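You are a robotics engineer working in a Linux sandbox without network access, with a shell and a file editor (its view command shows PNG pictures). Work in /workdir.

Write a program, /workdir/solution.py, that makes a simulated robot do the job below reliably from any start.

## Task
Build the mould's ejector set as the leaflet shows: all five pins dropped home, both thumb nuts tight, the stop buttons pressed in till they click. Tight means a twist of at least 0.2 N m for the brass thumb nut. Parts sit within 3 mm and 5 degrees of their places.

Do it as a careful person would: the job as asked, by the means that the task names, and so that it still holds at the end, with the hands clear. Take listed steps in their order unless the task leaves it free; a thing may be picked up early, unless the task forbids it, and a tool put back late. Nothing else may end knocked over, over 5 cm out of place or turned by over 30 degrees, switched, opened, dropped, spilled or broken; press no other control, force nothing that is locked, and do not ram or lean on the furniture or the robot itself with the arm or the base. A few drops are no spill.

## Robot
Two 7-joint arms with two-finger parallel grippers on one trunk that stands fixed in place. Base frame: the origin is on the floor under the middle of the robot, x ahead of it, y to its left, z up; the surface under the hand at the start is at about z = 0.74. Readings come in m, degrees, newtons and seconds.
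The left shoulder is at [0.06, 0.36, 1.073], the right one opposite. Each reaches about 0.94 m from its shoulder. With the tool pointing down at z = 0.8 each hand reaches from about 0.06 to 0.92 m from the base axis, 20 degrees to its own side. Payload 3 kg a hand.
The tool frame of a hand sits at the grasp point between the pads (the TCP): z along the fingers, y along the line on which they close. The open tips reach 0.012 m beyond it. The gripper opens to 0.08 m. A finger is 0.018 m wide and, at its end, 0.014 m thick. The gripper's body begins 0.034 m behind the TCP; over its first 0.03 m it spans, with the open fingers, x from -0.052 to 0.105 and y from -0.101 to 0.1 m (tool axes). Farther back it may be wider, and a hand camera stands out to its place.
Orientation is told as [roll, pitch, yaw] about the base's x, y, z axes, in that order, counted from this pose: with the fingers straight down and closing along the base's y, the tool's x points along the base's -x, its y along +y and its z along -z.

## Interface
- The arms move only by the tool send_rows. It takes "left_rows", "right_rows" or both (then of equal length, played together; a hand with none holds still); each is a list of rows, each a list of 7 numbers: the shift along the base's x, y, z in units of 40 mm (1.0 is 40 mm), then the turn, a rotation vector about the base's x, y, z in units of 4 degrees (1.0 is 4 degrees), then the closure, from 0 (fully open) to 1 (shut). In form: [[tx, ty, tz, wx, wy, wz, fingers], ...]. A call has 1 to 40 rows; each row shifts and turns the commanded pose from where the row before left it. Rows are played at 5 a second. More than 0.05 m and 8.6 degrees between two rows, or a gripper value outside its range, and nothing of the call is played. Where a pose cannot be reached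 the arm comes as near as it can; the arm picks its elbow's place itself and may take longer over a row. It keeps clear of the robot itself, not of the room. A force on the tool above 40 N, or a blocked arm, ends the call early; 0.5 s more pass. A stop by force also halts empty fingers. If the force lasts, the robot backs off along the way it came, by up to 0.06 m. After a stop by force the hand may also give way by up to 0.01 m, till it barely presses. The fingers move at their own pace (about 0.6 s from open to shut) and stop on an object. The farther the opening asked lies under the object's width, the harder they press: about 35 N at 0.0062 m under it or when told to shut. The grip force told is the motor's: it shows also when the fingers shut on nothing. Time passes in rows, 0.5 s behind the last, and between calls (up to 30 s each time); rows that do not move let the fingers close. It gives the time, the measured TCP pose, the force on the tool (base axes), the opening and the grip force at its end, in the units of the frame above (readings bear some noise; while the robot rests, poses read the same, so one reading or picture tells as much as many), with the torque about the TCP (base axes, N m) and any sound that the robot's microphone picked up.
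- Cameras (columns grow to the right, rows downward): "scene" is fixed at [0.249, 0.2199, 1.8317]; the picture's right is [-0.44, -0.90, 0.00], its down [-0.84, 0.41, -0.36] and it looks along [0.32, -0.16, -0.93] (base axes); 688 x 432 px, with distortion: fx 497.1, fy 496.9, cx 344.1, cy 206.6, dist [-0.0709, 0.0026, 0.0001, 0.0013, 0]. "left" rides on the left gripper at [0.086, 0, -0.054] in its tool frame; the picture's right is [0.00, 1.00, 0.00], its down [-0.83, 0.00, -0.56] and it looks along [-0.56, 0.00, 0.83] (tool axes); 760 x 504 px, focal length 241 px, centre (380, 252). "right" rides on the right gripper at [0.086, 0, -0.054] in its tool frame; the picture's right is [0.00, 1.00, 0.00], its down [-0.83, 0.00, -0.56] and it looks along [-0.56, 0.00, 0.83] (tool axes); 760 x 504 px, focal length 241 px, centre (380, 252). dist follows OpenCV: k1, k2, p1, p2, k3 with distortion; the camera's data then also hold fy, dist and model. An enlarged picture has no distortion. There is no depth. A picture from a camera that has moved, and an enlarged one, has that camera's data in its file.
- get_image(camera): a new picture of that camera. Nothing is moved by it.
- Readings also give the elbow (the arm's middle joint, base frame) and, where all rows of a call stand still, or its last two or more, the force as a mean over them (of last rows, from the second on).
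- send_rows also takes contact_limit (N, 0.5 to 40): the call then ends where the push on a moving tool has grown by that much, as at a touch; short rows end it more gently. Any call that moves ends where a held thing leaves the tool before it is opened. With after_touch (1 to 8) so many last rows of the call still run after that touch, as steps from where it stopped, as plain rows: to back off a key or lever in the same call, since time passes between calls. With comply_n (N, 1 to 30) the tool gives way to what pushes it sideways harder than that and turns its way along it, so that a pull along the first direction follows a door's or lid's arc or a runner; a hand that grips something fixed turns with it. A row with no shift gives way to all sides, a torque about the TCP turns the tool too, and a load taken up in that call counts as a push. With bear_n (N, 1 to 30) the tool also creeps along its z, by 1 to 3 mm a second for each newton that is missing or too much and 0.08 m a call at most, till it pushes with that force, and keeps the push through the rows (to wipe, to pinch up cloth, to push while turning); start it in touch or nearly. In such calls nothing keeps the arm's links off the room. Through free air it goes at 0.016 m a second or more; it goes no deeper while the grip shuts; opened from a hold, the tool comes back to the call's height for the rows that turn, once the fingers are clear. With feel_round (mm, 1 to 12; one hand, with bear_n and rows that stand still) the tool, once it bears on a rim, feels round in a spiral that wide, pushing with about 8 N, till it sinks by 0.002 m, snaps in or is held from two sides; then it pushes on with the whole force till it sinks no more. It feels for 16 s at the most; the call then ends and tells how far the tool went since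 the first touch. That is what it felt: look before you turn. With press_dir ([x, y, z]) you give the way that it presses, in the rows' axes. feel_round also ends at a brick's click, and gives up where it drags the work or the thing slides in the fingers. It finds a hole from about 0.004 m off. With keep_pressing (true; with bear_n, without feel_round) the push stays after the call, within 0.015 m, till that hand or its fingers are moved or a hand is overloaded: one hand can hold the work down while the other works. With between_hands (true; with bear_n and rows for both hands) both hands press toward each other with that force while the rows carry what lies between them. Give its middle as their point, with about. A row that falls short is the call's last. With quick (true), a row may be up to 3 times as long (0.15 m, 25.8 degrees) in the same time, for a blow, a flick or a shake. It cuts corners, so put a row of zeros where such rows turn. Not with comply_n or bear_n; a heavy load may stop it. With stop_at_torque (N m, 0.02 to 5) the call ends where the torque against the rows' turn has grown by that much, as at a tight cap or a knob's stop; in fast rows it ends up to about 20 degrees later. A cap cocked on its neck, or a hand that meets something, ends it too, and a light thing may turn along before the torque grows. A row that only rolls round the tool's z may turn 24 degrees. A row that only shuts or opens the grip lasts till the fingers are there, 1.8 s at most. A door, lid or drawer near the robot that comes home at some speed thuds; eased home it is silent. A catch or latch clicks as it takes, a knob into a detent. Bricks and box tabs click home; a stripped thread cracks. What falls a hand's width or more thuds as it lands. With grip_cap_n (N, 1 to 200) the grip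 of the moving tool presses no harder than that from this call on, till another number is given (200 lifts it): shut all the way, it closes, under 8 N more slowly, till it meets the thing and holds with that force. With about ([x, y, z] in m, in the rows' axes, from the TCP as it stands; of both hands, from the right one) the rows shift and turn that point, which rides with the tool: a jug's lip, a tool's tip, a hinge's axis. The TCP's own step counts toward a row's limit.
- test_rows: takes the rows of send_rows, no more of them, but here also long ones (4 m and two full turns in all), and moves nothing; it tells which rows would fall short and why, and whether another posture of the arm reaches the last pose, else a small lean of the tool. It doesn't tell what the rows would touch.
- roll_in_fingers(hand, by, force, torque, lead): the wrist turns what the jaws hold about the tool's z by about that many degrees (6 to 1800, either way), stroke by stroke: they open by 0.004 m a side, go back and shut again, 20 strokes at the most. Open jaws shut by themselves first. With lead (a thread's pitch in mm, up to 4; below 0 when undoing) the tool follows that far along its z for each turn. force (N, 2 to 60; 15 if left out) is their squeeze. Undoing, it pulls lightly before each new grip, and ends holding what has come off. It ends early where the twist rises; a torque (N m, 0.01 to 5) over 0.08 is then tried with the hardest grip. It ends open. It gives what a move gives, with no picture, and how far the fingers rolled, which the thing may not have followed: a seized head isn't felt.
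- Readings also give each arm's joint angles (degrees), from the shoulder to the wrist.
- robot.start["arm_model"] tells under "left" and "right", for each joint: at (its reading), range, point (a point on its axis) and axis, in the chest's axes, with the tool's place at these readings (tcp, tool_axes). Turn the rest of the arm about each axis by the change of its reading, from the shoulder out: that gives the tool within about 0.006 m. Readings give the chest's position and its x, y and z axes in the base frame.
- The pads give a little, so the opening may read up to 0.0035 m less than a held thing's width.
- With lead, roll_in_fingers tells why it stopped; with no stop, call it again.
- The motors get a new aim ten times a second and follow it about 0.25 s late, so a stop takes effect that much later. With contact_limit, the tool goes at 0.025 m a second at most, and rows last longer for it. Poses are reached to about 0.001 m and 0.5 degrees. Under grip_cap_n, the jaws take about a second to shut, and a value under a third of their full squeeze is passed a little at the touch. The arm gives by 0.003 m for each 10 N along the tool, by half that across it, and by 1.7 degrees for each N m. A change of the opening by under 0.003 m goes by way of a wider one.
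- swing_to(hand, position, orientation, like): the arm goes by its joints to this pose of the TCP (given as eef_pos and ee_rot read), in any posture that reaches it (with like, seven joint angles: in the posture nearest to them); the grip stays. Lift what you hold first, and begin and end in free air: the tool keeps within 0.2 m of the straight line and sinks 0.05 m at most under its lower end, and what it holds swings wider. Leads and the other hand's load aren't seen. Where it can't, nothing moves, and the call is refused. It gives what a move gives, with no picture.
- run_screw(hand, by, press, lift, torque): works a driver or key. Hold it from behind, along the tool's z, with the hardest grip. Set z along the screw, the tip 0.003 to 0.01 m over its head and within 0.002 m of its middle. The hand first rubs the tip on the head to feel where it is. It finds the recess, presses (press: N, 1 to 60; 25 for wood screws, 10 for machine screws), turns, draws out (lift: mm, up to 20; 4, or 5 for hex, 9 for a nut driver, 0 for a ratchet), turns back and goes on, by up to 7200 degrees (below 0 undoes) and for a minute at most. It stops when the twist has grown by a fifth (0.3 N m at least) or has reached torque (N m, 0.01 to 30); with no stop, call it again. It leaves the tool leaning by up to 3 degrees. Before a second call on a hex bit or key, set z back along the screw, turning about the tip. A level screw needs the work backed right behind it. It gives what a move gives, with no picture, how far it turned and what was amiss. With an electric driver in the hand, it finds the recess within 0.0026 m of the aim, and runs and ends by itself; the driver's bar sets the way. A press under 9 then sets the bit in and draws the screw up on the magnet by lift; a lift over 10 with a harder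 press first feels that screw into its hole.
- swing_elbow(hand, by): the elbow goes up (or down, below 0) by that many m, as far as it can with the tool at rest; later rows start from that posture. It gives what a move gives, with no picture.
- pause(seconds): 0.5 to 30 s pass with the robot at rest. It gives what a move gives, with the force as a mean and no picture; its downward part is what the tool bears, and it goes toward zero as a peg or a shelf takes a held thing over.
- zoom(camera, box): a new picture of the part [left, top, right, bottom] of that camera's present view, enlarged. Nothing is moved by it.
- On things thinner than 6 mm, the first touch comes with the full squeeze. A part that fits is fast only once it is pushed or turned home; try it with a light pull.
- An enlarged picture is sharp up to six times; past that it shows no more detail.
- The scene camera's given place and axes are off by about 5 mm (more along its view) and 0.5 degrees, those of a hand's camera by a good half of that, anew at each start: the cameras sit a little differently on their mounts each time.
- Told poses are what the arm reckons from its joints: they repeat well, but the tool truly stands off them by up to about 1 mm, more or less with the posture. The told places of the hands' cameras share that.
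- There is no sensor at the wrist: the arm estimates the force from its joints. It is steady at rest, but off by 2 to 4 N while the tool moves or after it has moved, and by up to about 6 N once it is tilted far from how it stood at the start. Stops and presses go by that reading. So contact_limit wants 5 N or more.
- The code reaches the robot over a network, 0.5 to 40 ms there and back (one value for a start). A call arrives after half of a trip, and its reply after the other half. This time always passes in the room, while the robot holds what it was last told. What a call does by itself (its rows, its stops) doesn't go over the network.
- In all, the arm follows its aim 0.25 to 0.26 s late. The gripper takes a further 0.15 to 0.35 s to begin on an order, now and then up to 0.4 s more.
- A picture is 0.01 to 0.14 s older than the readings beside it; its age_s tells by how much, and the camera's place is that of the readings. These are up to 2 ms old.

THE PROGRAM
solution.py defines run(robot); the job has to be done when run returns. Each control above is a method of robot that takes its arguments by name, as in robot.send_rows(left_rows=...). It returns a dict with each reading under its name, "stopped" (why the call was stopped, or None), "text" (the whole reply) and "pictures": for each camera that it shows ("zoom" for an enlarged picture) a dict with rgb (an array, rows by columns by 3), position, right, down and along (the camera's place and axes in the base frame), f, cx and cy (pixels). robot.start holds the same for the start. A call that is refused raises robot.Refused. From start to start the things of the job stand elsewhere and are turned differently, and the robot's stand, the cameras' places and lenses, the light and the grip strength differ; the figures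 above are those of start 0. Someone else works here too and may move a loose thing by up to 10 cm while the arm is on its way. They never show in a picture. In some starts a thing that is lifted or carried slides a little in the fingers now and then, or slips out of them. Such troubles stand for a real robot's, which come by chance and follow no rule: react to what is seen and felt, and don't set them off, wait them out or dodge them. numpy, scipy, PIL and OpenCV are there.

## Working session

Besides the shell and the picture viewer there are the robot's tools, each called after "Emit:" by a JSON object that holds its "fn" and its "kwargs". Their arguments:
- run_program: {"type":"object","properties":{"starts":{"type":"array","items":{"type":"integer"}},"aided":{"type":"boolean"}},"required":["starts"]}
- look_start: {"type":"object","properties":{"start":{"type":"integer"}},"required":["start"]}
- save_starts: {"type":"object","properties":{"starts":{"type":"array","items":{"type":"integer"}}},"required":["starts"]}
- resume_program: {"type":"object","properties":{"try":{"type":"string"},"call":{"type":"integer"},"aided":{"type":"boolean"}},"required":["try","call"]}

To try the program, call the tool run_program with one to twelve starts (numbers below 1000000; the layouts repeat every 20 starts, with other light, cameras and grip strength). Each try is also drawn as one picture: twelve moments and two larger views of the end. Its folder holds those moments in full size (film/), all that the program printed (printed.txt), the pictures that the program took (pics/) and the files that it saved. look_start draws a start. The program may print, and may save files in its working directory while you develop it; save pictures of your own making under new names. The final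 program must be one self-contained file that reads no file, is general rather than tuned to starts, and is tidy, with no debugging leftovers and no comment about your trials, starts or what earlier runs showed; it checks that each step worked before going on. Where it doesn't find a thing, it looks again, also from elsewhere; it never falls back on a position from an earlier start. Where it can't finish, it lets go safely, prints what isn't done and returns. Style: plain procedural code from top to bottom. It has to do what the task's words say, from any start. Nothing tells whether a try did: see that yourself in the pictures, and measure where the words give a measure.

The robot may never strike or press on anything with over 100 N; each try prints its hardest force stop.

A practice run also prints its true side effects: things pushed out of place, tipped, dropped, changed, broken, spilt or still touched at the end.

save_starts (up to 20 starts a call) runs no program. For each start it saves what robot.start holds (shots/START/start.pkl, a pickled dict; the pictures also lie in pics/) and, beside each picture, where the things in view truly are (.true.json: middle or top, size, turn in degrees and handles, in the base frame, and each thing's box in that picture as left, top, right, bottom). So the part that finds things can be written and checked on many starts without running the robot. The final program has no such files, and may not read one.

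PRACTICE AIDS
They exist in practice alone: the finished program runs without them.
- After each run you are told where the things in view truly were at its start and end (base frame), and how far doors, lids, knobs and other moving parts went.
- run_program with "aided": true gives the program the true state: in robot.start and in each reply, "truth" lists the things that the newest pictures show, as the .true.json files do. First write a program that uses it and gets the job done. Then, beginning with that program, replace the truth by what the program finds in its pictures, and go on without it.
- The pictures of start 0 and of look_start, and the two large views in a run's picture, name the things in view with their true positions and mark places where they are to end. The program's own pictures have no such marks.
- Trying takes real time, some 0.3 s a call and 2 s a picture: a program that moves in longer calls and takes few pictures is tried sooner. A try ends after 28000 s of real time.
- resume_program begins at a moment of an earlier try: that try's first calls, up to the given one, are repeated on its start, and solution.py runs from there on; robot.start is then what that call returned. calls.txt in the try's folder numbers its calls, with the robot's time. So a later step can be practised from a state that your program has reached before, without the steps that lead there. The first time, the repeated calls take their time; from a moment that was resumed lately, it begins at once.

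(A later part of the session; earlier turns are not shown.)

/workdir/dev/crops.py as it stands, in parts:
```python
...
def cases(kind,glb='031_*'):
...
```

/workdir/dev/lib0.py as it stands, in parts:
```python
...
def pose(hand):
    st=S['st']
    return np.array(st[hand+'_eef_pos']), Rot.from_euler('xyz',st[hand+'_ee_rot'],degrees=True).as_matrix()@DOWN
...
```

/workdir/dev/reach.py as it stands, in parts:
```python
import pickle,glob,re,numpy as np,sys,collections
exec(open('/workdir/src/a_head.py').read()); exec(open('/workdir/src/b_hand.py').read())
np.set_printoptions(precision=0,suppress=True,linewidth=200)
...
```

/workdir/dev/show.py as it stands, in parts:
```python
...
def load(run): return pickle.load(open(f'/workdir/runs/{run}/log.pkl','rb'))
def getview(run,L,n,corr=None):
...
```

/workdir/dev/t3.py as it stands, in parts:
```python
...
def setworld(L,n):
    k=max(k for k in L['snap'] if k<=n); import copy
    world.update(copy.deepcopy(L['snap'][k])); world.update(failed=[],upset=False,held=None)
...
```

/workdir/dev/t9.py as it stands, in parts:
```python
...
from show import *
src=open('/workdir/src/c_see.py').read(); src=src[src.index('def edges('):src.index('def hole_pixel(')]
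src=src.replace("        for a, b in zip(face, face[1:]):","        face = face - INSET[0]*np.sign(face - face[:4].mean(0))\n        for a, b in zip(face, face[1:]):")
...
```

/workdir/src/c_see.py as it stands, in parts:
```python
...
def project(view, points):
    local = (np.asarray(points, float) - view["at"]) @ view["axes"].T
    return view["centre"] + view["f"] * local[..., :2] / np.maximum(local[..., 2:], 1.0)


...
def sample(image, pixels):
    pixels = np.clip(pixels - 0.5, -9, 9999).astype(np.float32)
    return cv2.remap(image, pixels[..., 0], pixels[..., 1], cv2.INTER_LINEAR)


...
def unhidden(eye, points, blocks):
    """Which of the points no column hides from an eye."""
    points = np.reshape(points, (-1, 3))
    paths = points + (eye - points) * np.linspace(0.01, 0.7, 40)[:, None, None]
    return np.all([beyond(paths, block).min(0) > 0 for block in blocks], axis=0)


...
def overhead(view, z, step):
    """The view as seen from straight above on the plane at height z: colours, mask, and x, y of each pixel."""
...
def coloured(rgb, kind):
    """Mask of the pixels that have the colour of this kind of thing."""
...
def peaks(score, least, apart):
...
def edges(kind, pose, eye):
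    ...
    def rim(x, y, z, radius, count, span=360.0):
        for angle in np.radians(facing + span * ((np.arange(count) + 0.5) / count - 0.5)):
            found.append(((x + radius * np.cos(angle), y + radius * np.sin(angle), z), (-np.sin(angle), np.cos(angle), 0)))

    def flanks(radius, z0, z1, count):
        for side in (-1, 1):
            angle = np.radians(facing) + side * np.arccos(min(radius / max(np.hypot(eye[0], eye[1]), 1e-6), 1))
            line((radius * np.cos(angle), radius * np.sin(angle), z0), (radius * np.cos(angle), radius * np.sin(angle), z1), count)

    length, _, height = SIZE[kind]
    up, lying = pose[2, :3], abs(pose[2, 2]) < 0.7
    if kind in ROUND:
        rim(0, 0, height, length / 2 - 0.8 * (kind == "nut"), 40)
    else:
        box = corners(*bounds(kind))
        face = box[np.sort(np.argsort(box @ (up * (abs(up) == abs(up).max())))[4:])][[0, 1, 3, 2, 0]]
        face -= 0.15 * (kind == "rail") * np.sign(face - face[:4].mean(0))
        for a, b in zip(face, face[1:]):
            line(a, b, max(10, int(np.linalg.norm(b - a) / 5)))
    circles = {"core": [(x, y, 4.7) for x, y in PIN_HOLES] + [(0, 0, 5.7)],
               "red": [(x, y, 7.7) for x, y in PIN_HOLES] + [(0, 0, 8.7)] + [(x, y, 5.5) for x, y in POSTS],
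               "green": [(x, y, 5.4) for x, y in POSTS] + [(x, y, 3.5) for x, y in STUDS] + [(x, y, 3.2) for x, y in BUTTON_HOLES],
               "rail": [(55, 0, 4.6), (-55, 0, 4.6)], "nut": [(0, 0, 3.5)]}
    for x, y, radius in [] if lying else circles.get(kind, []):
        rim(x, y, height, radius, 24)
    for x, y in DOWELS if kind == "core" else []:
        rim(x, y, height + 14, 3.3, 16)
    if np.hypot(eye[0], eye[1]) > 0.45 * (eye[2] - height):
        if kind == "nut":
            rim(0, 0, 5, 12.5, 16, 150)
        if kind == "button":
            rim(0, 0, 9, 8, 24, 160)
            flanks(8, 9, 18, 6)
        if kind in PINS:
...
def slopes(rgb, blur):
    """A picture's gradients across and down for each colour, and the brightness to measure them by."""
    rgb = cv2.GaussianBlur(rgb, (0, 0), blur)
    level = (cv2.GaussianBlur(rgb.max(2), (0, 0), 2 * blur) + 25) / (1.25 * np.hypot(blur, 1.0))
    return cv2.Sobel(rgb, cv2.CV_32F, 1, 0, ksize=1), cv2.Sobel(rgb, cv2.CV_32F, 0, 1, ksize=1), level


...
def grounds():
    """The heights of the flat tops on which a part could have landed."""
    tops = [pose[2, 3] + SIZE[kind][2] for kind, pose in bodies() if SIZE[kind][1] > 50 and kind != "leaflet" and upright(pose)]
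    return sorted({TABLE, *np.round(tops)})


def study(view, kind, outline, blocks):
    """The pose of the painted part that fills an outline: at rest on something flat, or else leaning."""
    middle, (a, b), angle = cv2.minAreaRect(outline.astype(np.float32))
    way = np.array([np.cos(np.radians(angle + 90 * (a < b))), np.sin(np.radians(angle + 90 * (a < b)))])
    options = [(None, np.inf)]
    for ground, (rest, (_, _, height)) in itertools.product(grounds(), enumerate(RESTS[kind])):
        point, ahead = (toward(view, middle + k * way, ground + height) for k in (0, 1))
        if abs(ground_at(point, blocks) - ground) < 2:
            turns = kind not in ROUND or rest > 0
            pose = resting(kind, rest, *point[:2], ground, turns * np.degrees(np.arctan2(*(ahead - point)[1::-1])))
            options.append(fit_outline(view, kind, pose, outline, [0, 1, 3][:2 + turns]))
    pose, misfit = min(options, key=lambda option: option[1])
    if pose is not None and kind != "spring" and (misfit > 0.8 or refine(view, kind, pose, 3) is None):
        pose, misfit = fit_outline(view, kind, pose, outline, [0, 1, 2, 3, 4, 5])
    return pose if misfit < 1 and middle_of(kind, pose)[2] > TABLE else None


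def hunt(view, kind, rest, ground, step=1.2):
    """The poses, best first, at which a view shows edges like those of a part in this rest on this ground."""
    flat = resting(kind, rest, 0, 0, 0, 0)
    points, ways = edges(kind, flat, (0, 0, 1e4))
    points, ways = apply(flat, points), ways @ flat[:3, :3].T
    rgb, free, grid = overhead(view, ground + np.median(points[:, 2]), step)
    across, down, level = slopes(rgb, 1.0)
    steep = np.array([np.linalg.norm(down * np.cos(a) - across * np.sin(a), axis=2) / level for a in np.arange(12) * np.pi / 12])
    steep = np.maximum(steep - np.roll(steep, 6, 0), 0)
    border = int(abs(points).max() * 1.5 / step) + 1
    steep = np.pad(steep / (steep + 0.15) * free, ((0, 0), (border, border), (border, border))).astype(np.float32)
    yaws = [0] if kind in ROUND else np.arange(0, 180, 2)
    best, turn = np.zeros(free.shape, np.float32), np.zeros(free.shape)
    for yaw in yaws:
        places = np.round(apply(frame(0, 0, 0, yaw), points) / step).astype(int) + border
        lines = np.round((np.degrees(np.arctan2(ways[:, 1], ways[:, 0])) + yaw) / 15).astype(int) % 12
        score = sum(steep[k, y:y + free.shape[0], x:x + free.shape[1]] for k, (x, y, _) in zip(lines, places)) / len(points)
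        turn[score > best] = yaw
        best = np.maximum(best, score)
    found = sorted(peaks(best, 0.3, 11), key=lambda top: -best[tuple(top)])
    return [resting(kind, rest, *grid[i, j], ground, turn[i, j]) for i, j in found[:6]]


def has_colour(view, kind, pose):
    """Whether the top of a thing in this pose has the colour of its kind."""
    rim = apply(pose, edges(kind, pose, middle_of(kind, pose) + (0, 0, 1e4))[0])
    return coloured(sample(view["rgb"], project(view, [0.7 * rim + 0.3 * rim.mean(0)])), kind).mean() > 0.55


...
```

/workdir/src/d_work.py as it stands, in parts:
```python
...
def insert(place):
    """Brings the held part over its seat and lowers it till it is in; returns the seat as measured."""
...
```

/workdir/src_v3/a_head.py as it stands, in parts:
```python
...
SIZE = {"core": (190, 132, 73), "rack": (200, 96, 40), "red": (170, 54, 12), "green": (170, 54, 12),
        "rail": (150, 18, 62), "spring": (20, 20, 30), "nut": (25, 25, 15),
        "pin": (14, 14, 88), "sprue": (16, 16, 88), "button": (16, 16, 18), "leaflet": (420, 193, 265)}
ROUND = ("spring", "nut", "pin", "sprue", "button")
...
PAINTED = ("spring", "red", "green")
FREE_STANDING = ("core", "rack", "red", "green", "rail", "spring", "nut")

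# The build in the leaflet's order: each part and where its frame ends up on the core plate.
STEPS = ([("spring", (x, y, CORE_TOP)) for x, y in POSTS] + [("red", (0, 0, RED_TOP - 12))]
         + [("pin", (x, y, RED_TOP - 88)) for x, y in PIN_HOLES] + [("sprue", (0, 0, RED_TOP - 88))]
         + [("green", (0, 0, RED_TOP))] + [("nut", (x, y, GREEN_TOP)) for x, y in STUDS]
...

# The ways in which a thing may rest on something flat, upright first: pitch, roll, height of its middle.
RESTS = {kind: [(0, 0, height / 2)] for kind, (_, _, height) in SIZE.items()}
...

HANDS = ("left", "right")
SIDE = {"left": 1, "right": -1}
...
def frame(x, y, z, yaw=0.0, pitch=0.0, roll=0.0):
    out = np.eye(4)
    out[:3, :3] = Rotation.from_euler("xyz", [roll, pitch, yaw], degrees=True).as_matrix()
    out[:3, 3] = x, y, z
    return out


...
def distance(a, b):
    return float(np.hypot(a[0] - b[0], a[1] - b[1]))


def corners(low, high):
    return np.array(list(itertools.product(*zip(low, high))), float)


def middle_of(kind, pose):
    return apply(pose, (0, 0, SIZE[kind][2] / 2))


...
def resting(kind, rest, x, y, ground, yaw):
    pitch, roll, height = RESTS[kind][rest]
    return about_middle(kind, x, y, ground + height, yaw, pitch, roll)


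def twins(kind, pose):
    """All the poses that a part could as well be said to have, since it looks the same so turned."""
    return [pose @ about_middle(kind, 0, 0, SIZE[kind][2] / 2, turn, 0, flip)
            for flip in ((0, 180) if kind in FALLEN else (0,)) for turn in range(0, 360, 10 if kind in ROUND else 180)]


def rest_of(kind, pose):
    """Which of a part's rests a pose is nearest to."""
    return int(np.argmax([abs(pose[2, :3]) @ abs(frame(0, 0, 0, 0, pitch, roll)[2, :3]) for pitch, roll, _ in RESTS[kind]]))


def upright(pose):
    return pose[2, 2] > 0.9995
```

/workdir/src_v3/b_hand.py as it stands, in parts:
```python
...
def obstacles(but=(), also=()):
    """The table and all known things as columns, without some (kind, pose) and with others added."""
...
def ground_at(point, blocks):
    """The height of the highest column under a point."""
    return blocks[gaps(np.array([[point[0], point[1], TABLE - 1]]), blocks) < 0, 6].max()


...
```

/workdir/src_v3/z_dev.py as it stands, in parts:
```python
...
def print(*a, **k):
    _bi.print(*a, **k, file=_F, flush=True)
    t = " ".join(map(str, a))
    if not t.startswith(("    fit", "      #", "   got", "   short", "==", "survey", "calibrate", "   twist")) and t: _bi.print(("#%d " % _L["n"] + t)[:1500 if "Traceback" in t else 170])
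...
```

View /workdir/pics/m1.png

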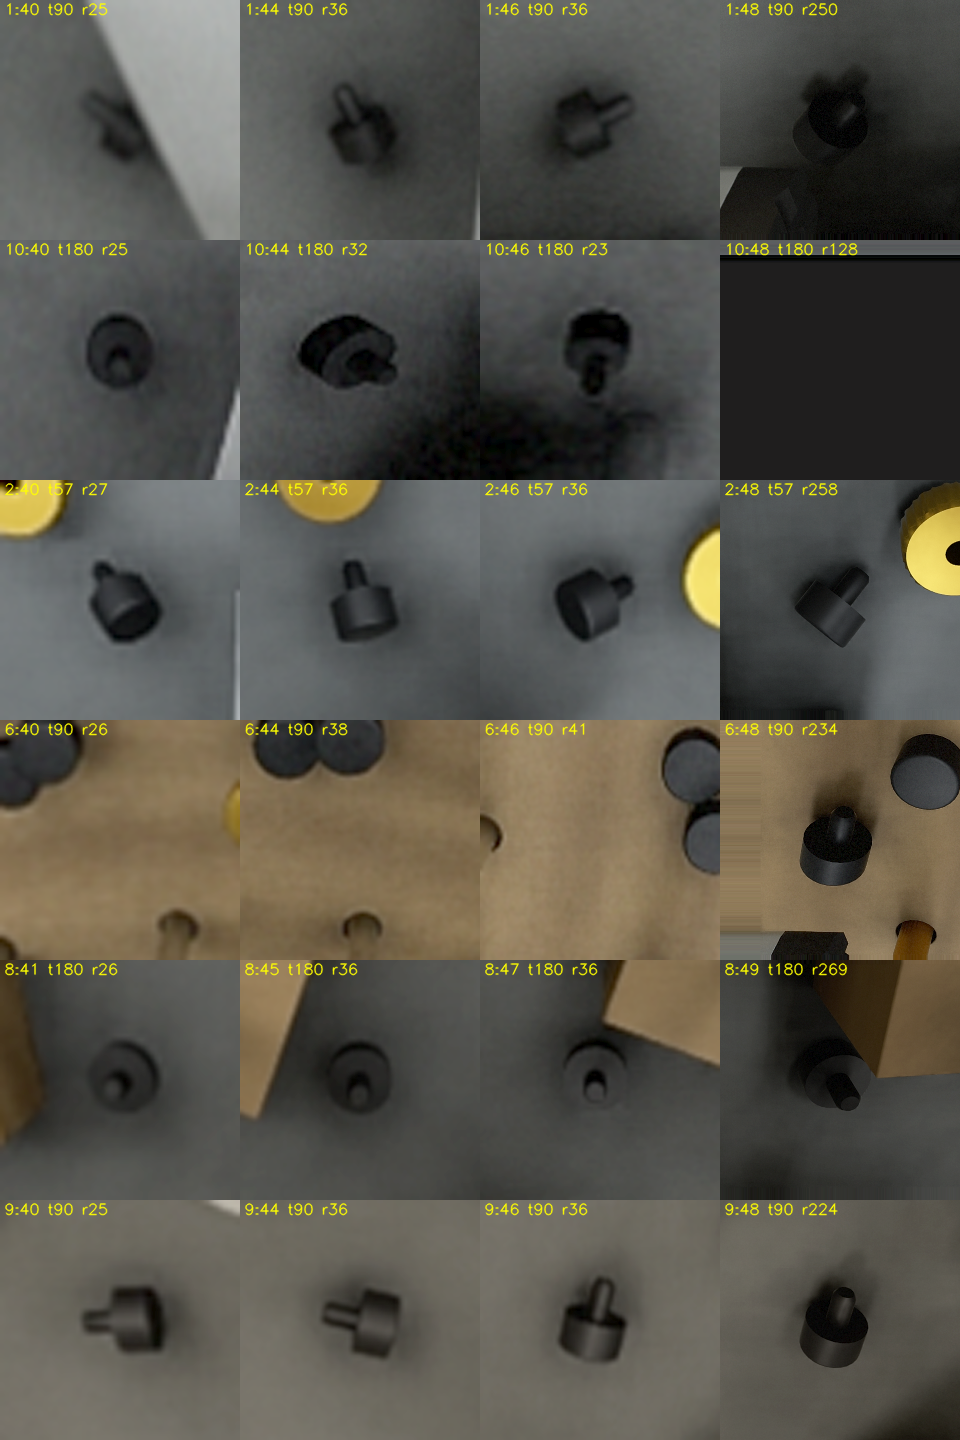

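View /workdir/pics/m.png

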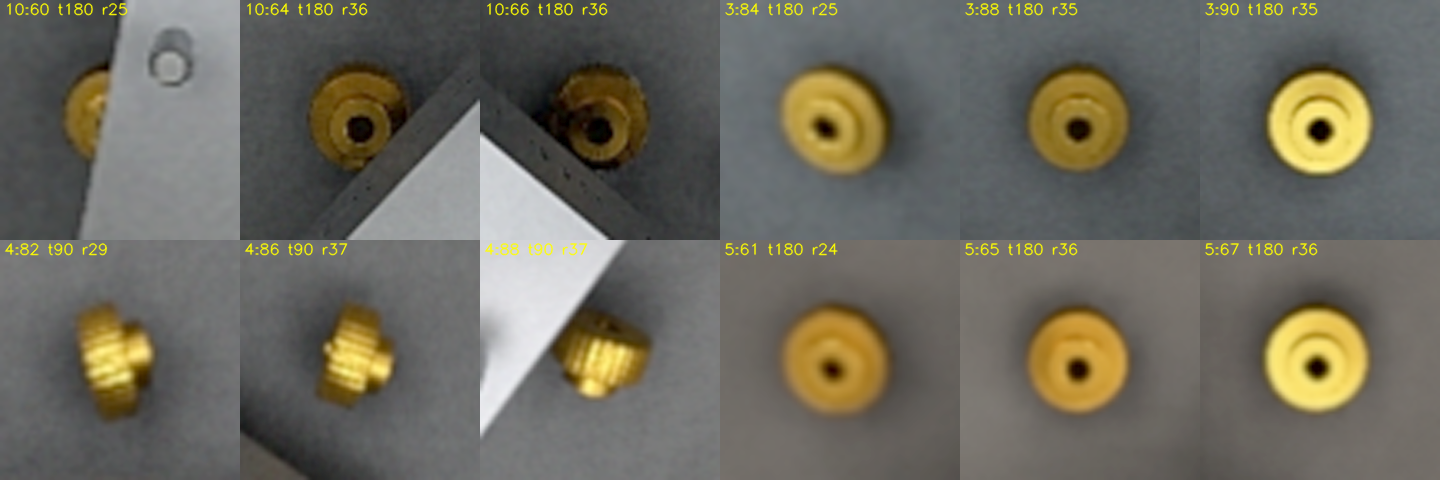

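```bash
cd /workdir && python3 - <<'E'
p='src/a_head.py'; s=open(p).read()
a=s.index("# The ways in which a thing may rest"); b=s.index('HANDS = ("left", "right")')
s=s[:a]+'''# The ways in which a thing may rest on something flat: pitch, roll, height of its middle.
# A part that is let go "tipping" falls on to its side.
RESTS = {kind: {"upright": (0, 0, height / 2)} for kind, (_, _, height) in SIZE.items()}
RESTS["spring"].update(lying=(90, 0, 10))
RESTS["rail"].update(lying=(0, 90, 9), on_end=(90, 0, 75))
RESTS["nut"].update(lying=(90, 0, 12.5), on_head=(180, 0, 7.5), tipping=(100, 0, 13.6))
RESTS["button"].update(lying=(90, 0, 8), leaning=(57, 0, 6.7), on_head=(180, 0, 9), tipping=(108, 0, 10.4))

# Ways to take a part that has fallen over and to turn it: how far from its middle and, with the
# fingertips, over the ground the hand goes; the hand's yaw and pitch; the width held; and how far
# over its seat the part is then let go (None: it has to be set down and taken anew).
FALLEN = {("spring", "lying"): [(3, 1.5, 0, 45, 20, 10), (3, 1.5, 0, 35, 20, 10), (3, 1.5, 180, -24, 20, 10)],
          ("rail", "lying"): [(8, 2, 0, 35, 62, None), (6, 2, 180, -24, 62, None), (0, 2, 0, 0, 62, None)],
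          ("rail", "on_end"): [(27, 66, 0, pitch, 18, None) for pitch in (45, 52, 59)] + [(0, 134, 0, 0, 18, None)],
          ("nut", "lying"): [(6, 2, 0, 45, 25, 6), (6, 2, 0, 35, 25, 6), (5, 2, 180, -24, 25, 6)],
          ("nut", "on_head"): [(4, 1.5, 0, 52, 25, None)],
          ("button", "lying"): [(11, 1.5, 0, 45, 16, 5), (10, 1.5, 0, 35, 16, 5), (9, 1.5, 180, -24, 16, 5)],
          ("button", "leaning"): [(9, 1.5, 0, 45, 16, 3), (7, 1.5, 0, 24, 16, 5), (7, 1.5, 180, -24, 16, 5)],
          ("button", "on_head"): [(4.5, 1.5, 0, 48, 16, None)]}

'''+s[b:]
s=s.replace('''FREE_STANDING = ("core", "rack", "red", "green", "rail", "spring", "nut")
''','''FREE_STANDING = ("core", "rack", "red", "green", "rail", "spring", "nut")

# A nut or a button is a round head on a thinner foot: radius, bottom and top of each.
HEADED = {"nut": [(6.7, 0, 5), (12.5, 5, 15)], "button": [(3, 0, 9), (8, 9, 18)]}
''')
s=s.replace('for flip in ((0, 180) if kind in FALLEN else (0,))','for flip in ((0, 180) if kind in ("spring", "rail") else (0,))')
s=s.replace('''    return int(np.argmax([abs(pose[2, :3]) @ abs(frame(0, 0, 0, 0, pitch, roll)[2, :3]) for pitch, roll, _ in RESTS[kind]]))
''','''    ups = np.array([twin[2, :3] for twin in twins(kind, pose)])
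    return max(RESTS[kind], key=lambda rest: (ups @ resting(kind, rest, 0, 0, 0, 0)[2, :3]).max())
''')
open(p,'w').write(s)

p='src/c_see.py'; s=open(p).read()
s=s.replace('''    up, lying = pose[2, :3], abs(pose[2, 2]) < 0.7
    if kind in ROUND:
''','''    up, lying = pose[2, :3], abs(pose[2, 2]) < 0.7
    if kind in HEADED and not upright(pose):
        for radius, z0, z1 in HEADED[kind]:
            rim(0, 0, z0, radius, int(8 + 2.5 * radius))
            rim(0, 0, z1, radius, int(8 + 2.5 * radius))
            flanks(radius, z0, z1, int((z1 - z0) * 0.7 * np.hypot(eye[0], eye[1]) / np.linalg.norm(eye)))
        if kind == "nut":
            rim(0, 0, height * (eye[2] > 0), 3.5, 16)
        points, ways = (np.array(some, float) for some in zip(*found))
        paths = points + (eye - points) / np.linalg.norm(eye) * np.arange(1, 30)[:, None, None]
        inside = [(np.hypot(paths[..., 0], paths[..., 1]) < radius - 0.2) & (abs(2 * paths[..., 2] - z0 - z1) < z1 - z0 - 0.4)
                  for radius, z0, z1 in HEADED[kind]]
        shown = ~np.any(inside, axis=(0, 1))
        return points[shown], ways[shown]
    if kind in ROUND:
''')
s=s.replace('''    for ground, (rest, (_, _, height)) in itertools.product(grounds(), enumerate(RESTS[kind])):''','''    for ground, (rest, (_, _, height)) in itertools.product(grounds(), RESTS[kind].items()):''')
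s=s.replace("turns = kind not in ROUND or rest > 0",'turns = kind not in ROUND or rest != "upright"')
s=s.replace("    yaws = [0] if kind in ROUND else np.arange(0, 180, 2)\n","    yaws = np.arange(0, 180, 2) if kind not in ROUND else [0] if abs(flat[2, 2]) > 0.9 else np.arange(0, 360, 12)\n")
open(p,'w').write(s)
E
cat > dev/t13.py <<'E'
"""hunts on the search views of the dropped small parts"""
import sys; sys.path.insert(0,'/workdir/dev')
from crops import *
import crops
kind=sys.argv[1]
for run,n0,ns,t in cases(kind):
    L=load(run); setworld(L,n0); c=1000*np.array(t['centre']); blocks=obstacles()
    ground=ground_at(c,blocks)
    for n in ns[:3]:
        v=getview(run,L,n); out=[]; t0=time.time()
        for rest in RESTS[kind]:
            if rest=='tipping': continue
            H=hunt(v,kind,rest,ground); H=[p for p in H if abs(ground_at(middle_of(kind,p),blocks)-ground)<2 and has_colour(v,kind,p)]
            r=[i for i,p in enumerate(H) if distance(middle_of(kind,p),c)<9]
            out.append('%s %s/%d'%(rest,r[0] if r else '-',len(H)))
        print(run,n,'tilt',t['tilt'],'g',ground,'vis',unhidden(v['at'],c,blocks)[0],out,'%.1fs'%(time.time()-t0))
E
python3 dev/t13.py button; python3 dev/t13.py nut | grep -v "tilt 0"
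```

```text
031_start0 40 tilt 0 g 813.0 vis True ['upright 0/1', 'lying -/0', 'leaning 0/2', 'on_head 0/1'] 0.7s
031_start0 44 tilt 0 g 813.0 vis True ['upright 0/1', 'lying -/2', 'leaning 0/3', 'on_head 0/3'] 0.4s
031_start0 46 tilt 0 g 813.0 vis True ['upright 0/4', 'lying -/2', 'leaning 0/3', 'on_head 0/2'] 0.3s
031_start1 40 tilt 90 g 740.0 vis True ['upright 0/1', 'lying -/3', 'leaning 0/3', 'on_head -/1'] 1.2s
031_start1 44 tilt 90 g 740.0 vis True ['upright 0/1', 'lying -/4', 'leaning 0/1', 'on_head -/0'] 0.6s
031_start1 46 tilt 90 g 740.0 vis True ['upright 0/1', 'lying -/3', 'leaning 0/3', 'on_head -/1'] 0.7s
031_start10 40 tilt 180 g 740.0 vis True ['upright 0/1', 'lying -/2', 'leaning 0/2', 'on_head 0/1'] 1.2s
031_start10 44 tilt 180 g 740.0 vis True ['upright -/0', 'lying -/3', 'leaning -/0', 'on_head -/0'] 0.7s
031_start10 46 tilt 180 g 740.0 vis True ['upright -/1', 'lying -/1', 'leaning -/1', 'on_head -/1'] 0.6s
031_start11 40 tilt 0 g 740.0 vis True ['upright -/1', 'lying -/3', 'leaning -/1', 'on_head -/1'] 0.9s
031_start11 44 tilt 0 g 740.0 vis True ['upright 0/1', 'lying -/4', 'leaning 1/2', 'on_head -/2'] 0.7s
031_start11 46 tilt 0 g 740.0 vis True ['upright -/2', 'lying -/2', 'leaning -/1', 'on_head -/2'] 0.8s
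031_start2 40 tilt 57 g 740.0 vis True ['upright 0/1', 'lying -/6', 'leaning 0/1', 'on_head 0/1'] 1.2s
031_start2 44 tilt 57 g 740.0 vis True ['upright 0/1', 'lying -/3', 'leaning 0/1', 'on_head 0/3'] 0.6s
031_start2 46 tilt 57 g 740.0 vis True ['upright 0/2', 'lying -/2', 'leaning 0/1', 'on_head 1/3'] 0.6s
031_start3 43 tilt 0 g 780.0 vis True ['upright 0/3', 'lying -/0', 'leaning 0/1', 'on_head 0/1'] 0.8s
031_start3 47 tilt 0 g 780.0 vis True ['upright 0/1', 'lying -/0', 'leaning 0/1', 'on_head 0/1'] 0.4s
031_start3 49 tilt 0 g 780.0 vis True ['upright 3/4', 'lying -/0', 'leaning -/4', 'on_head -/3'] 0.4s
031_start4 42 tilt 0 g 813.0 vis True ['upright 0/1', 'lying -/0', 'leaning 0/1', 'on_head 0/1'] 0.7s
031_start4 46 tilt 0 g 813.0 vis True ['upright 0/4', 'lying -/1', 'leaning 0/1', 'on_head 0/2'] 0.5s
031_start4 48 tilt 0 g 813.0 vis True ['upright 0/3', 'lying -/3', 'leaning 0/4', 'on_head 0/3'] 0.5s
031_start5 41 tilt 0 g 740.0 vis True ['upright 0/1', 'lying -/6', 'leaning -/1', 'on_head -/0'] 1.2s
031_start5 45 tilt 0 g 740.0 vis True ['upright 1/3', 'lying -/1', 'leaning 0/1', 'on_head -/2'] 0.7s
031_start5 47 tilt 0 g 740.0 vis True ['upright 0/1', 'lying -/1', 'leaning -/0', 'on_head -/1'] 0.6s
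031_start6 40 tilt 90 g 780.0 vis True ['upright -/3', 'lying -/0', 'leaning -/0', 'on_head -/0'] 0.6s
031_start6 44 tilt 90 g 780.0 vis True ['upright -/1', 'lying -/0', 'leaning -/1', 'on_head -/0'] 0.5s
031_start6 46 tilt 90 g 780.0 vis True ['upright -/2', 'lying -/1', 'leaning -/3', 'on_head -/2'] 0.5s
031_start7 40 tilt 0 g 780.0 vis True ['upright -/3', 'lying -/0', 'leaning -/3', 'on_head -/1'] 0.8s
031_start7 44 tilt 0 g 780.0 vis True ['upright 0/1', 'lying -/0', 'leaning 0/1', 'on_head -/0'] 0.5s
031_start7 46 tilt 0 g 780.0 vis True ['upright 2/3', 'lying -/0', 'leaning 2/3', 'on_head -/2'] 0.5s
031_start8 41 tilt 180 g 740.0 vis True ['upright -/0', 'lying -/5', 'leaning 1/2', 'on_head 0/1'] 1.0s
031_start8 45 tilt 180 g 740.0 vis True ['upright 0/2', 'lying -/3', 'leaning 2/3', 'on_head 0/1'] 0.7s
031_start8 47 tilt 180 g 740.0 vis True ['upright -/0', 'lying -/3', 'leaning -/0', 'on_head -/0'] 0.7s
031_start9 40 tilt 90 g 740.0 vis True ['upright -/2', 'lying -/3', 'leaning 0/3', 'on_head 0/1'] 1.3s
031_start9 44 tilt 90 g 740.0 vis True ['upright 0/2', 'lying -/4', 'leaning 0/1', 'on_head 2/3'] 0.8s
031_start9 46 tilt 90 g 740.0 vis True ['upright 0/2', 'lying -/4', 'leaning 0/2', 'on_head 0/3'] 0.6s
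031_start10 60 tilt 180 g 813.0 vis False ['upright -/0', 'lying -/0', 'on_head -/0'] 0.4s
031_start10 64 tilt 180 g 813.0 vis True ['upright -/0', 'lying -/0', 'on_head -/0'] 0.3s
031_start10 66 tilt 180 g 813.0 vis True ['upright -/0', 'lying -/0', 'on_head -/0'] 0.3s
031_start3 84 tilt 180 g 740.0 vis True ['upright 0/1', 'lying -/0', 'on_head 0/1'] 0.8s
031_start3 88 tilt 180 g 740.0 vis True ['upright 0/1', 'lying -/0', 'on_head 0/1'] 0.5s
031_start3 90 tilt 180 g 740.0 vis True ['upright 0/1', 'lying -/0', 'on_head 0/1'] 0.5s
031_start4 82 tilt 90 g 740.0 vis True ['upright 0/1', 'lying -/0', 'on_head 0/1'] 0.9s
031_start4 86 tilt 90 g 740.0 vis True ['upright 0/1', 'lying -/0', 'on_head 0/1'] 0.5s
031_start4 88 tilt 90 g 740.0 vis True ['upright 0/1', 'lying -/0', 'on_head 0/1'] 0.5s
031_start5 61 tilt 180 g 740.0 vis True ['upright 0/1', 'lying -/0', 'on_head 0/1'] 0.9s
031_start5 65 tilt 180 g 740.0 vis True ['upright 0/2', 'lying -/0', 'on_head 0/1'] 0.5s
031_start5 67 tilt 180 g 740.0 vis True ['upright 0/1', 'lying -/0', 'on_head 0/1'] 0.5s
```

```bash
cd /workdir && cat > dev/t14.py <<'E'
"""closed-contour detector on the search views of the dropped small parts"""
import sys; sys.path.insert(0,'/workdir/dev')
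from crops import *
def lumps(view, kind, ground):
    rgb, free, grid = overhead(view, ground + 8, 1.0)
    across, down, level = slopes(rgb, 1.0)
    radius, score = SIZE[kind][0] // 2, 0
    for angle in np.radians(np.arange(0, 360, 22.5)):
        cos, sin = np.cos(angle), np.sin(angle)
        outward = across * cos + down * sin
        steep = (np.maximum(outward.mean(2) * 1.7, 0) if kind == "button" else np.linalg.norm(outward, axis=2)) / level * free
        steep = np.max([np.roll(steep, (-round(r * sin), -round(r * cos)), (0, 1)) for r in range(radius - LO, radius + HI)], axis=0)
        score = score + np.sqrt(steep / (steep + K)) / 16
    score = cv2.GaussianBlur(score.astype(np.float32), (0, 0), 1.0)
    return [(score[i, j], np.array([*grid[i, j], ground + 8])) for i, j in peaks(score, 0.3, 15)]
kind=sys.argv[1]; LO,HI,K=int(sys.argv[2]),int(sys.argv[3]),float(sys.argv[4])
for run,n0,ns,t in cases(kind):
    L=load(run); setworld(L,n0); c=1000*np.array(t['centre']); blocks=obstacles(); out=[]
    if run.endswith('t6') and kind=='button': c=np.array([493,-226,789.])
    for n in ns[:3]:
        v=getview(run,L,n); t0=time.time(); blocks=obstacles()
        H=[(s,p) for g in grounds() for s,p in lumps(v,kind,g) if abs(ground_at(p,blocks)-g)<2 and unhidden(v['at'],p+(0,0,5),blocks).all() and coloured(sample(v['rgb'],project(v,[p+corners((-4,-4,0),(4,4,0))])),kind).mean()>.5]
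        H.sort(key=lambda h:-h[0]); r=[i for i,(s,p) in enumerate(H) if distance(p,c)<9]
        out.append('%s/%d %.2f (other %.2f) e%.0f'%(r[0] if r else '-',len(H),H[r[0]][0] if r else 0,max([s for s,p in H if distance(p,c)>9]+[0]),distance(H[r[0]][1],c) if r else 0))
    print(run,'tilt',t['tilt'],out,'%.1fs'%(time.time()-t0))
E
python3 dev/t14.py button 2 4 0.1; python3 dev/t14.py button 3 3 0.15;  python3 dev/t14.py nut 4 3 0.15
```

```text
031_start0 tilt 0 ['0/332 0.95 (other 0.91) e0', '0/181 0.95 (other 0.89) e6', '0/216 0.98 (other 0.92) e3'] 1.0s
031_start1 tilt 90 ['0/396 0.94 (other 0.92) e4', '0/202 0.93 (other 0.91) e5', '0/215 0.92 (other 0.91) e3'] 1.0s
031_start10 tilt 180 ['1/456 0.95 (other 0.96) e2', '-/330 0.00 (other 0.96) e0', '-/280 0.00 (other 0.95) e0'] 1.1s
031_start11 tilt 0 ['0/236 0.94 (other 0.93) e2', '0/159 0.93 (other 0.91) e3', '3/128 0.90 (other 0.93) e1'] 0.9s
031_start2 tilt 57 ['0/296 0.96 (other 0.89) e2', '0/196 0.95 (other 0.90) e2', '0/208 0.96 (other 0.91) e2'] 0.9s
031_start3 tilt 0 ['0/446 0.96 (other 0.87) e3', '0/279 0.95 (other 0.84) e2', '0/303 0.94 (other 0.88) e3'] 0.9s
031_start4 tilt 0 ['0/406 0.97 (other 0.92) e3', '0/229 0.97 (other 0.91) e2', '0/248 0.95 (other 0.93) e4'] 1.1s
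031_start5 tilt 0 ['0/323 0.91 (other 0.90) e3', '0/196 0.91 (other 0.89) e3', '2/226 0.91 (other 0.92) e2'] 1.0s
031_start6 tilt 90 ['-/420 0.00 (other 0.91) e0', '0/255 0.92 (other 0.90) e4', '0/252 0.95 (other 0.87) e3'] 1.1s
031_start7 tilt 0 ['0/348 0.94 (other 0.91) e6', '0/199 0.95 (other 0.90) e3', '0/199 0.95 (other 0.88) e2'] 1.1s
031_start8 tilt 180 ['0/296 0.93 (other 0.91) e4', '0/201 0.92 (other 0.89) e1', '0/184 0.90 (other 0.89) e6'] 0.9s
031_start9 tilt 90 ['0/356 0.95 (other 0.92) e3', '0/204 0.93 (other 0.92) e3', '0/218 0.95 (other 0.89) e4'] 1.0s
031_start0 tilt 0 ['1/333 0.93 (other 0.94) e2', '1/175 0.90 (other 0.93) e4', '0/202 0.96 (other 0.95) e3'] 0.9s
031_start1 tilt 90 ['1/403 0.91 (other 0.93) e6', '1/209 0.90 (other 0.93) e6', '1/223 0.89 (other 0.93) e4'] 0.9s
031_start10 tilt 180 ['1/479 0.93 (other 0.93) e1', '-/341 0.00 (other 0.95) e0', '-/289 0.00 (other 0.93) e0'] 1.1s
031_start11 tilt 0 ['1/212 0.90 (other 0.95) e2', '2/150 0.89 (other 0.94) e2', '7/138 0.83 (other 0.95) e9'] 0.9s
031_start2 tilt 57 ['0/283 0.94 (other 0.91) e1', '0/188 0.91 (other 0.90) e2', '1/203 0.93 (other 0.93) e2'] 0.9s
031_start3 tilt 0 ['0/470 0.94 (other 0.87) e3', '0/300 0.93 (other 0.79) e2', '0/331 0.90 (other 0.85) e3'] 1.0s
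031_start4 tilt 0 ['0/421 0.95 (other 0.94) e3', '0/244 0.96 (other 0.94) e3', '1/256 0.91 (other 0.95) e2'] 1.1s
031_start5 tilt 0 ['1/272 0.88 (other 0.93) e3', '3/179 0.86 (other 0.92) e3', '5/206 0.86 (other 0.94) e2'] 0.9s
031_start6 tilt 90 ['-/430 0.00 (other 0.94) e0', '0/271 0.86 (other 0.82) e4', '0/274 0.91 (other 0.84) e3'] 1.2s
031_start7 tilt 0 ['2/337 0.91 (other 0.93) e5', '0/192 0.93 (other 0.86) e3', '0/197 0.92 (other 0.87) e2'] 1.1s
031_start8 tilt 180 ['1/295 0.90 (other 0.94) e4', '1/196 0.89 (other 0.92) e1', '1/184 0.87 (other 0.89) e6'] 1.0s
031_start9 tilt 90 ['1/338 0.92 (other 0.94) e3', '1/210 0.90 (other 0.95) e2', '1/227 0.93 (other 0.93) e5'] 1.1s
031_start0 tilt 0 ['0/6 0.91 (other 0.80) e3', '0/5 0.89 (other 0.88) e6', '0/3 0.95 (other 0.85) e2'] 1.0s
031_start1 tilt 0 ['0/11 0.93 (other 0.74) e2', '0/12 0.92 (other 0.77) e2', '0/2 0.95 (other 0.74) e2'] 0.9s
031_start1 tilt 0 ['0/7 0.94 (other 0.75) e3', '0/4 0.95 (other 0.76) e3', '0/1 0.96 (other 0.00) e1'] 1.0s
031_start10 tilt 180 ['-/13 0.00 (other 0.82) e0', '0/4 0.91 (other 0.80) e3', '-/1 0.00 (other 0.79) e0'] 1.1s
031_start11 tilt 0 ['0/3 0.91 (other 0.82) e2', '0/5 0.91 (other 0.80) e3', '0/1 0.93 (other 0.00) e2'] 1.2s
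031_start11 tilt 0 ['0/2 0.94 (other 0.89) e5', '0/1 0.95 (other 0.00) e2', '0/1 0.93 (other 0.00) e2'] 1.0s
031_start3 tilt 0 ['0/13 0.90 (other 0.77) e1', '0/8 0.90 (other 0.79) e2', '0/1 0.92 (other 0.00) e2'] 0.9s
031_start3 tilt 180 ['0/16 0.93 (other 0.90) e1', '0/20 0.93 (other 0.90) e2', '0/9 0.96 (other 0.79) e1'] 0.9s
031_start4 tilt 0 ['0/12 0.91 (other 0.75) e2', '0/16 0.91 (other 0.79) e1', '0/3 0.92 (other 0.80) e3'] 1.0s
031_start4 tilt 90 ['0/12 0.92 (other 0.91) e0', '0/6 0.93 (other 0.90) e2', '0/2 0.93 (other 0.93) e3'] 1.0s
031_start5 tilt 180 ['0/13 0.91 (other 0.75) e2', '0/8 0.93 (other 0.79) e1', '0/1 0.95 (other 0.00) e0'] 0.9s
031_start5 tilt 0 ['0/4 0.96 (other 0.92) e1', '0/1 0.96 (other 0.00) e2', '1/2 0.92 (other 0.96) e6'] 1.1s
031_start6 tilt 0 ['0/10 0.93 (other 0.82) e2', '0/3 0.93 (other 0.78) e2', '0/3 0.96 (other 0.74) e3'] 0.9s
031_start7 tilt 0 ['0/13 0.93 (other 0.80) e8', '0/18 0.93 (other 0.79) e3', '0/6 0.96 (other 0.86) e2'] 1.2s
031_start8 tilt 0 ['0/9 0.92 (other 0.80) e2', '0/4 0.93 (other 0.82) e2', '0/4 0.96 (other 0.73) e2'] 1.0s
031_start8 tilt 0 ['0/13 0.96 (other 0.88) e1', '0/5 0.95 (other 0.81) e3', '0/1 0.96 (other 0.00) e3'] 1.0s
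031_start9 tilt 0 ['0/8 0.93 (other 0.75) e1', '0/9 0.94 (other 0.76) e2', '-/3 0.00 (other 0.77) e0'] 0.9s
031_start9 tilt 0 ['0/8 0.92 (other 0.77) e2', '0/3 0.93 (other 0.84) e2', '0/4 0.96 (other 0.94) e2'] 0.9s
```

```bash
cd /workdir && cat > dev/t14.py <<'E'
"""closed-contour detector on the search views of the dropped small parts"""
import sys; sys.path.insert(0,'/workdir/dev')
from crops import *
def lumps(view, kind, ground, LO, HI, K, NLOW, blur):
    rgb, free, grid = overhead(view, ground + 8, 1.0)
    across, down, level = slopes(rgb, blur)
    radius, all_ = SIZE[kind][0] // 2, []
    for angle in np.radians(np.arange(0, 360, 22.5)):
        cos, sin = np.cos(angle), np.sin(angle)
        outward = across * cos + down * sin
        steep = (np.maximum(outward.mean(2) * 1.7, 0) if kind == "button" else np.linalg.norm(outward, axis=2)) / level * free
        steep = np.max([np.roll(steep, (-round(r * sin), -round(r * cos)), (0, 1)) for r in range(radius - LO, radius + HI)], axis=0)
        all_.append(steep / (steep + K))
    score = np.sort(all_, axis=0)[:NLOW].mean(0)
    score = cv2.GaussianBlur(score.astype(np.float32), (0, 0), 1.0)
    return [(score[i, j], np.array([*grid[i, j], ground + 8])) for i, j in peaks(score, 0.1, 15)]
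kind=sys.argv[1]; data=[]
for run,n0,ns,t in cases(kind):
    L=load(run); c=1000*np.array(t['centre'])
    if run.endswith('t6') and kind=='button': c=np.array([493,-226,789.])
    for n in ns[:3]:
        setworld(L,n0); data.append((run,n,L,n0,getview(run,L,n),c))
for par in eval(sys.argv[2]):
    R=[];M=[]
    for run,n,L,n0,v,c in data:
        setworld(L,n0); blocks=obstacles()
        H=[(s,p) for g in grounds() for s,p in sorted(lumps(v,kind,g,*par),key=lambda h:-h[0])[:25] if abs(ground_at(p,blocks)-g)<2 and unhidden(v['at'],p+(0,0,5),blocks).all() and coloured(sample(v['rgb'],project(v,[p+corners((-4,-4,0),(4,4,0))])),kind).mean()>.5]
        H.sort(key=lambda h:-h[0]); r=[i for i,(s,p) in enumerate(H) if distance(p,c)<9]
        R.append(str(r[0]) if r else '-')
        if r: M.append((H[r[0]][0],max([s for s,p in H if distance(p,c)>9]+[0]),distance(H[r[0]][1],c)))
    M=np.array(M); print(par,''.join(R),'true',np.percentile(M[:,0],[0,10,50]),'other',np.percentile(M[:,1],[10,50,90]),'err',np.percentile(M[:,2],[50,90,100]),flush=True)
E
python3 dev/t14.py button "[(2,4,.3,16,1),(2,4,.3,10,1),(2,4,.3,6,1),(2,5,.3,10,1),(1,4,.3,10,1),(2,4,.3,10,1.5),(3,5,.3,8,1.5),(2,4,.6,12,1)]" > /tmp/a.txt &
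python3 dev/t14.py nut "[(2,4,.3,10,1),(4,3,.3,10,1),(5,2,.3,10,1)]"; wait; cat /tmp/a.txt
```

```text
(2, 4, 0.3, 10, 1) 000000000-0-00000000000000011100000100000000000000-000 true [0.59 0.65 0.75] other [0.   0.41 0.65] err [1.9  3.06 7.27]
(4, 3, 0.3, 10, 1) 000000000-0-00000000000000000100000100000000000000-000 true [0.63 0.68 0.74] other [0.   0.   0.65] err [2.01 3.06 8.25]
(5, 2, 0.3, 10, 1) 000000000-0-00000000000000000000000100000000000000-000 true [0.64 0.68 0.74] other [0.   0.41 0.64] err [2.26 3.66 8.25]
(2, 4, 0.3, 16, 1) 0000111--113000000000111100000110010 true [0.62 0.64 0.74] other [0.59 0.7  0.74] err [2.78 4.68 5.94]
(2, 4, 0.3, 10, 1) 0000001--103000000000001100000000010 true [0.52 0.59 0.7 ] other [0.5  0.6  0.66] err [2.83 4.88 5.94]
(2, 4, 0.3, 6, 1) 0000001--003000000000000000000000000 true [0.47 0.51 0.65] other [0.43 0.5  0.57] err [2.76 4.88 6.48]
(2, 5, 0.3, 10, 1) 0000001--002000000000001000000001010 true [0.54 0.59 0.7 ] other [0.51 0.6  0.66] err [2.78 5.25 5.94]
(1, 4, 0.3, 10, 1) 0000001--000000000000000000000001000 true [0.51 0.59 0.69] other [0.39 0.46 0.54] err [2.75 3.97 5.94]
(2, 4, 0.3, 10, 1.5) 0001111--128000000000122-00000211110 true [0.49 0.58 0.69] other [0.54 0.69 0.75] err [2.78 4.8  8.97]
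(3, 5, 0.3, 8, 1.5) 1001112--566011000001457--0200323121 true [0.49 0.57 0.7 ] other [0.6  0.76 0.81] err [2.95 5.74 8.53]
(2, 4, 0.6, 12, 1) 0000011--113000000000111-00000211010 true [0.4  0.44 0.57] other [0.36 0.5  0.57] err [2.73 4.7  5.94]
```

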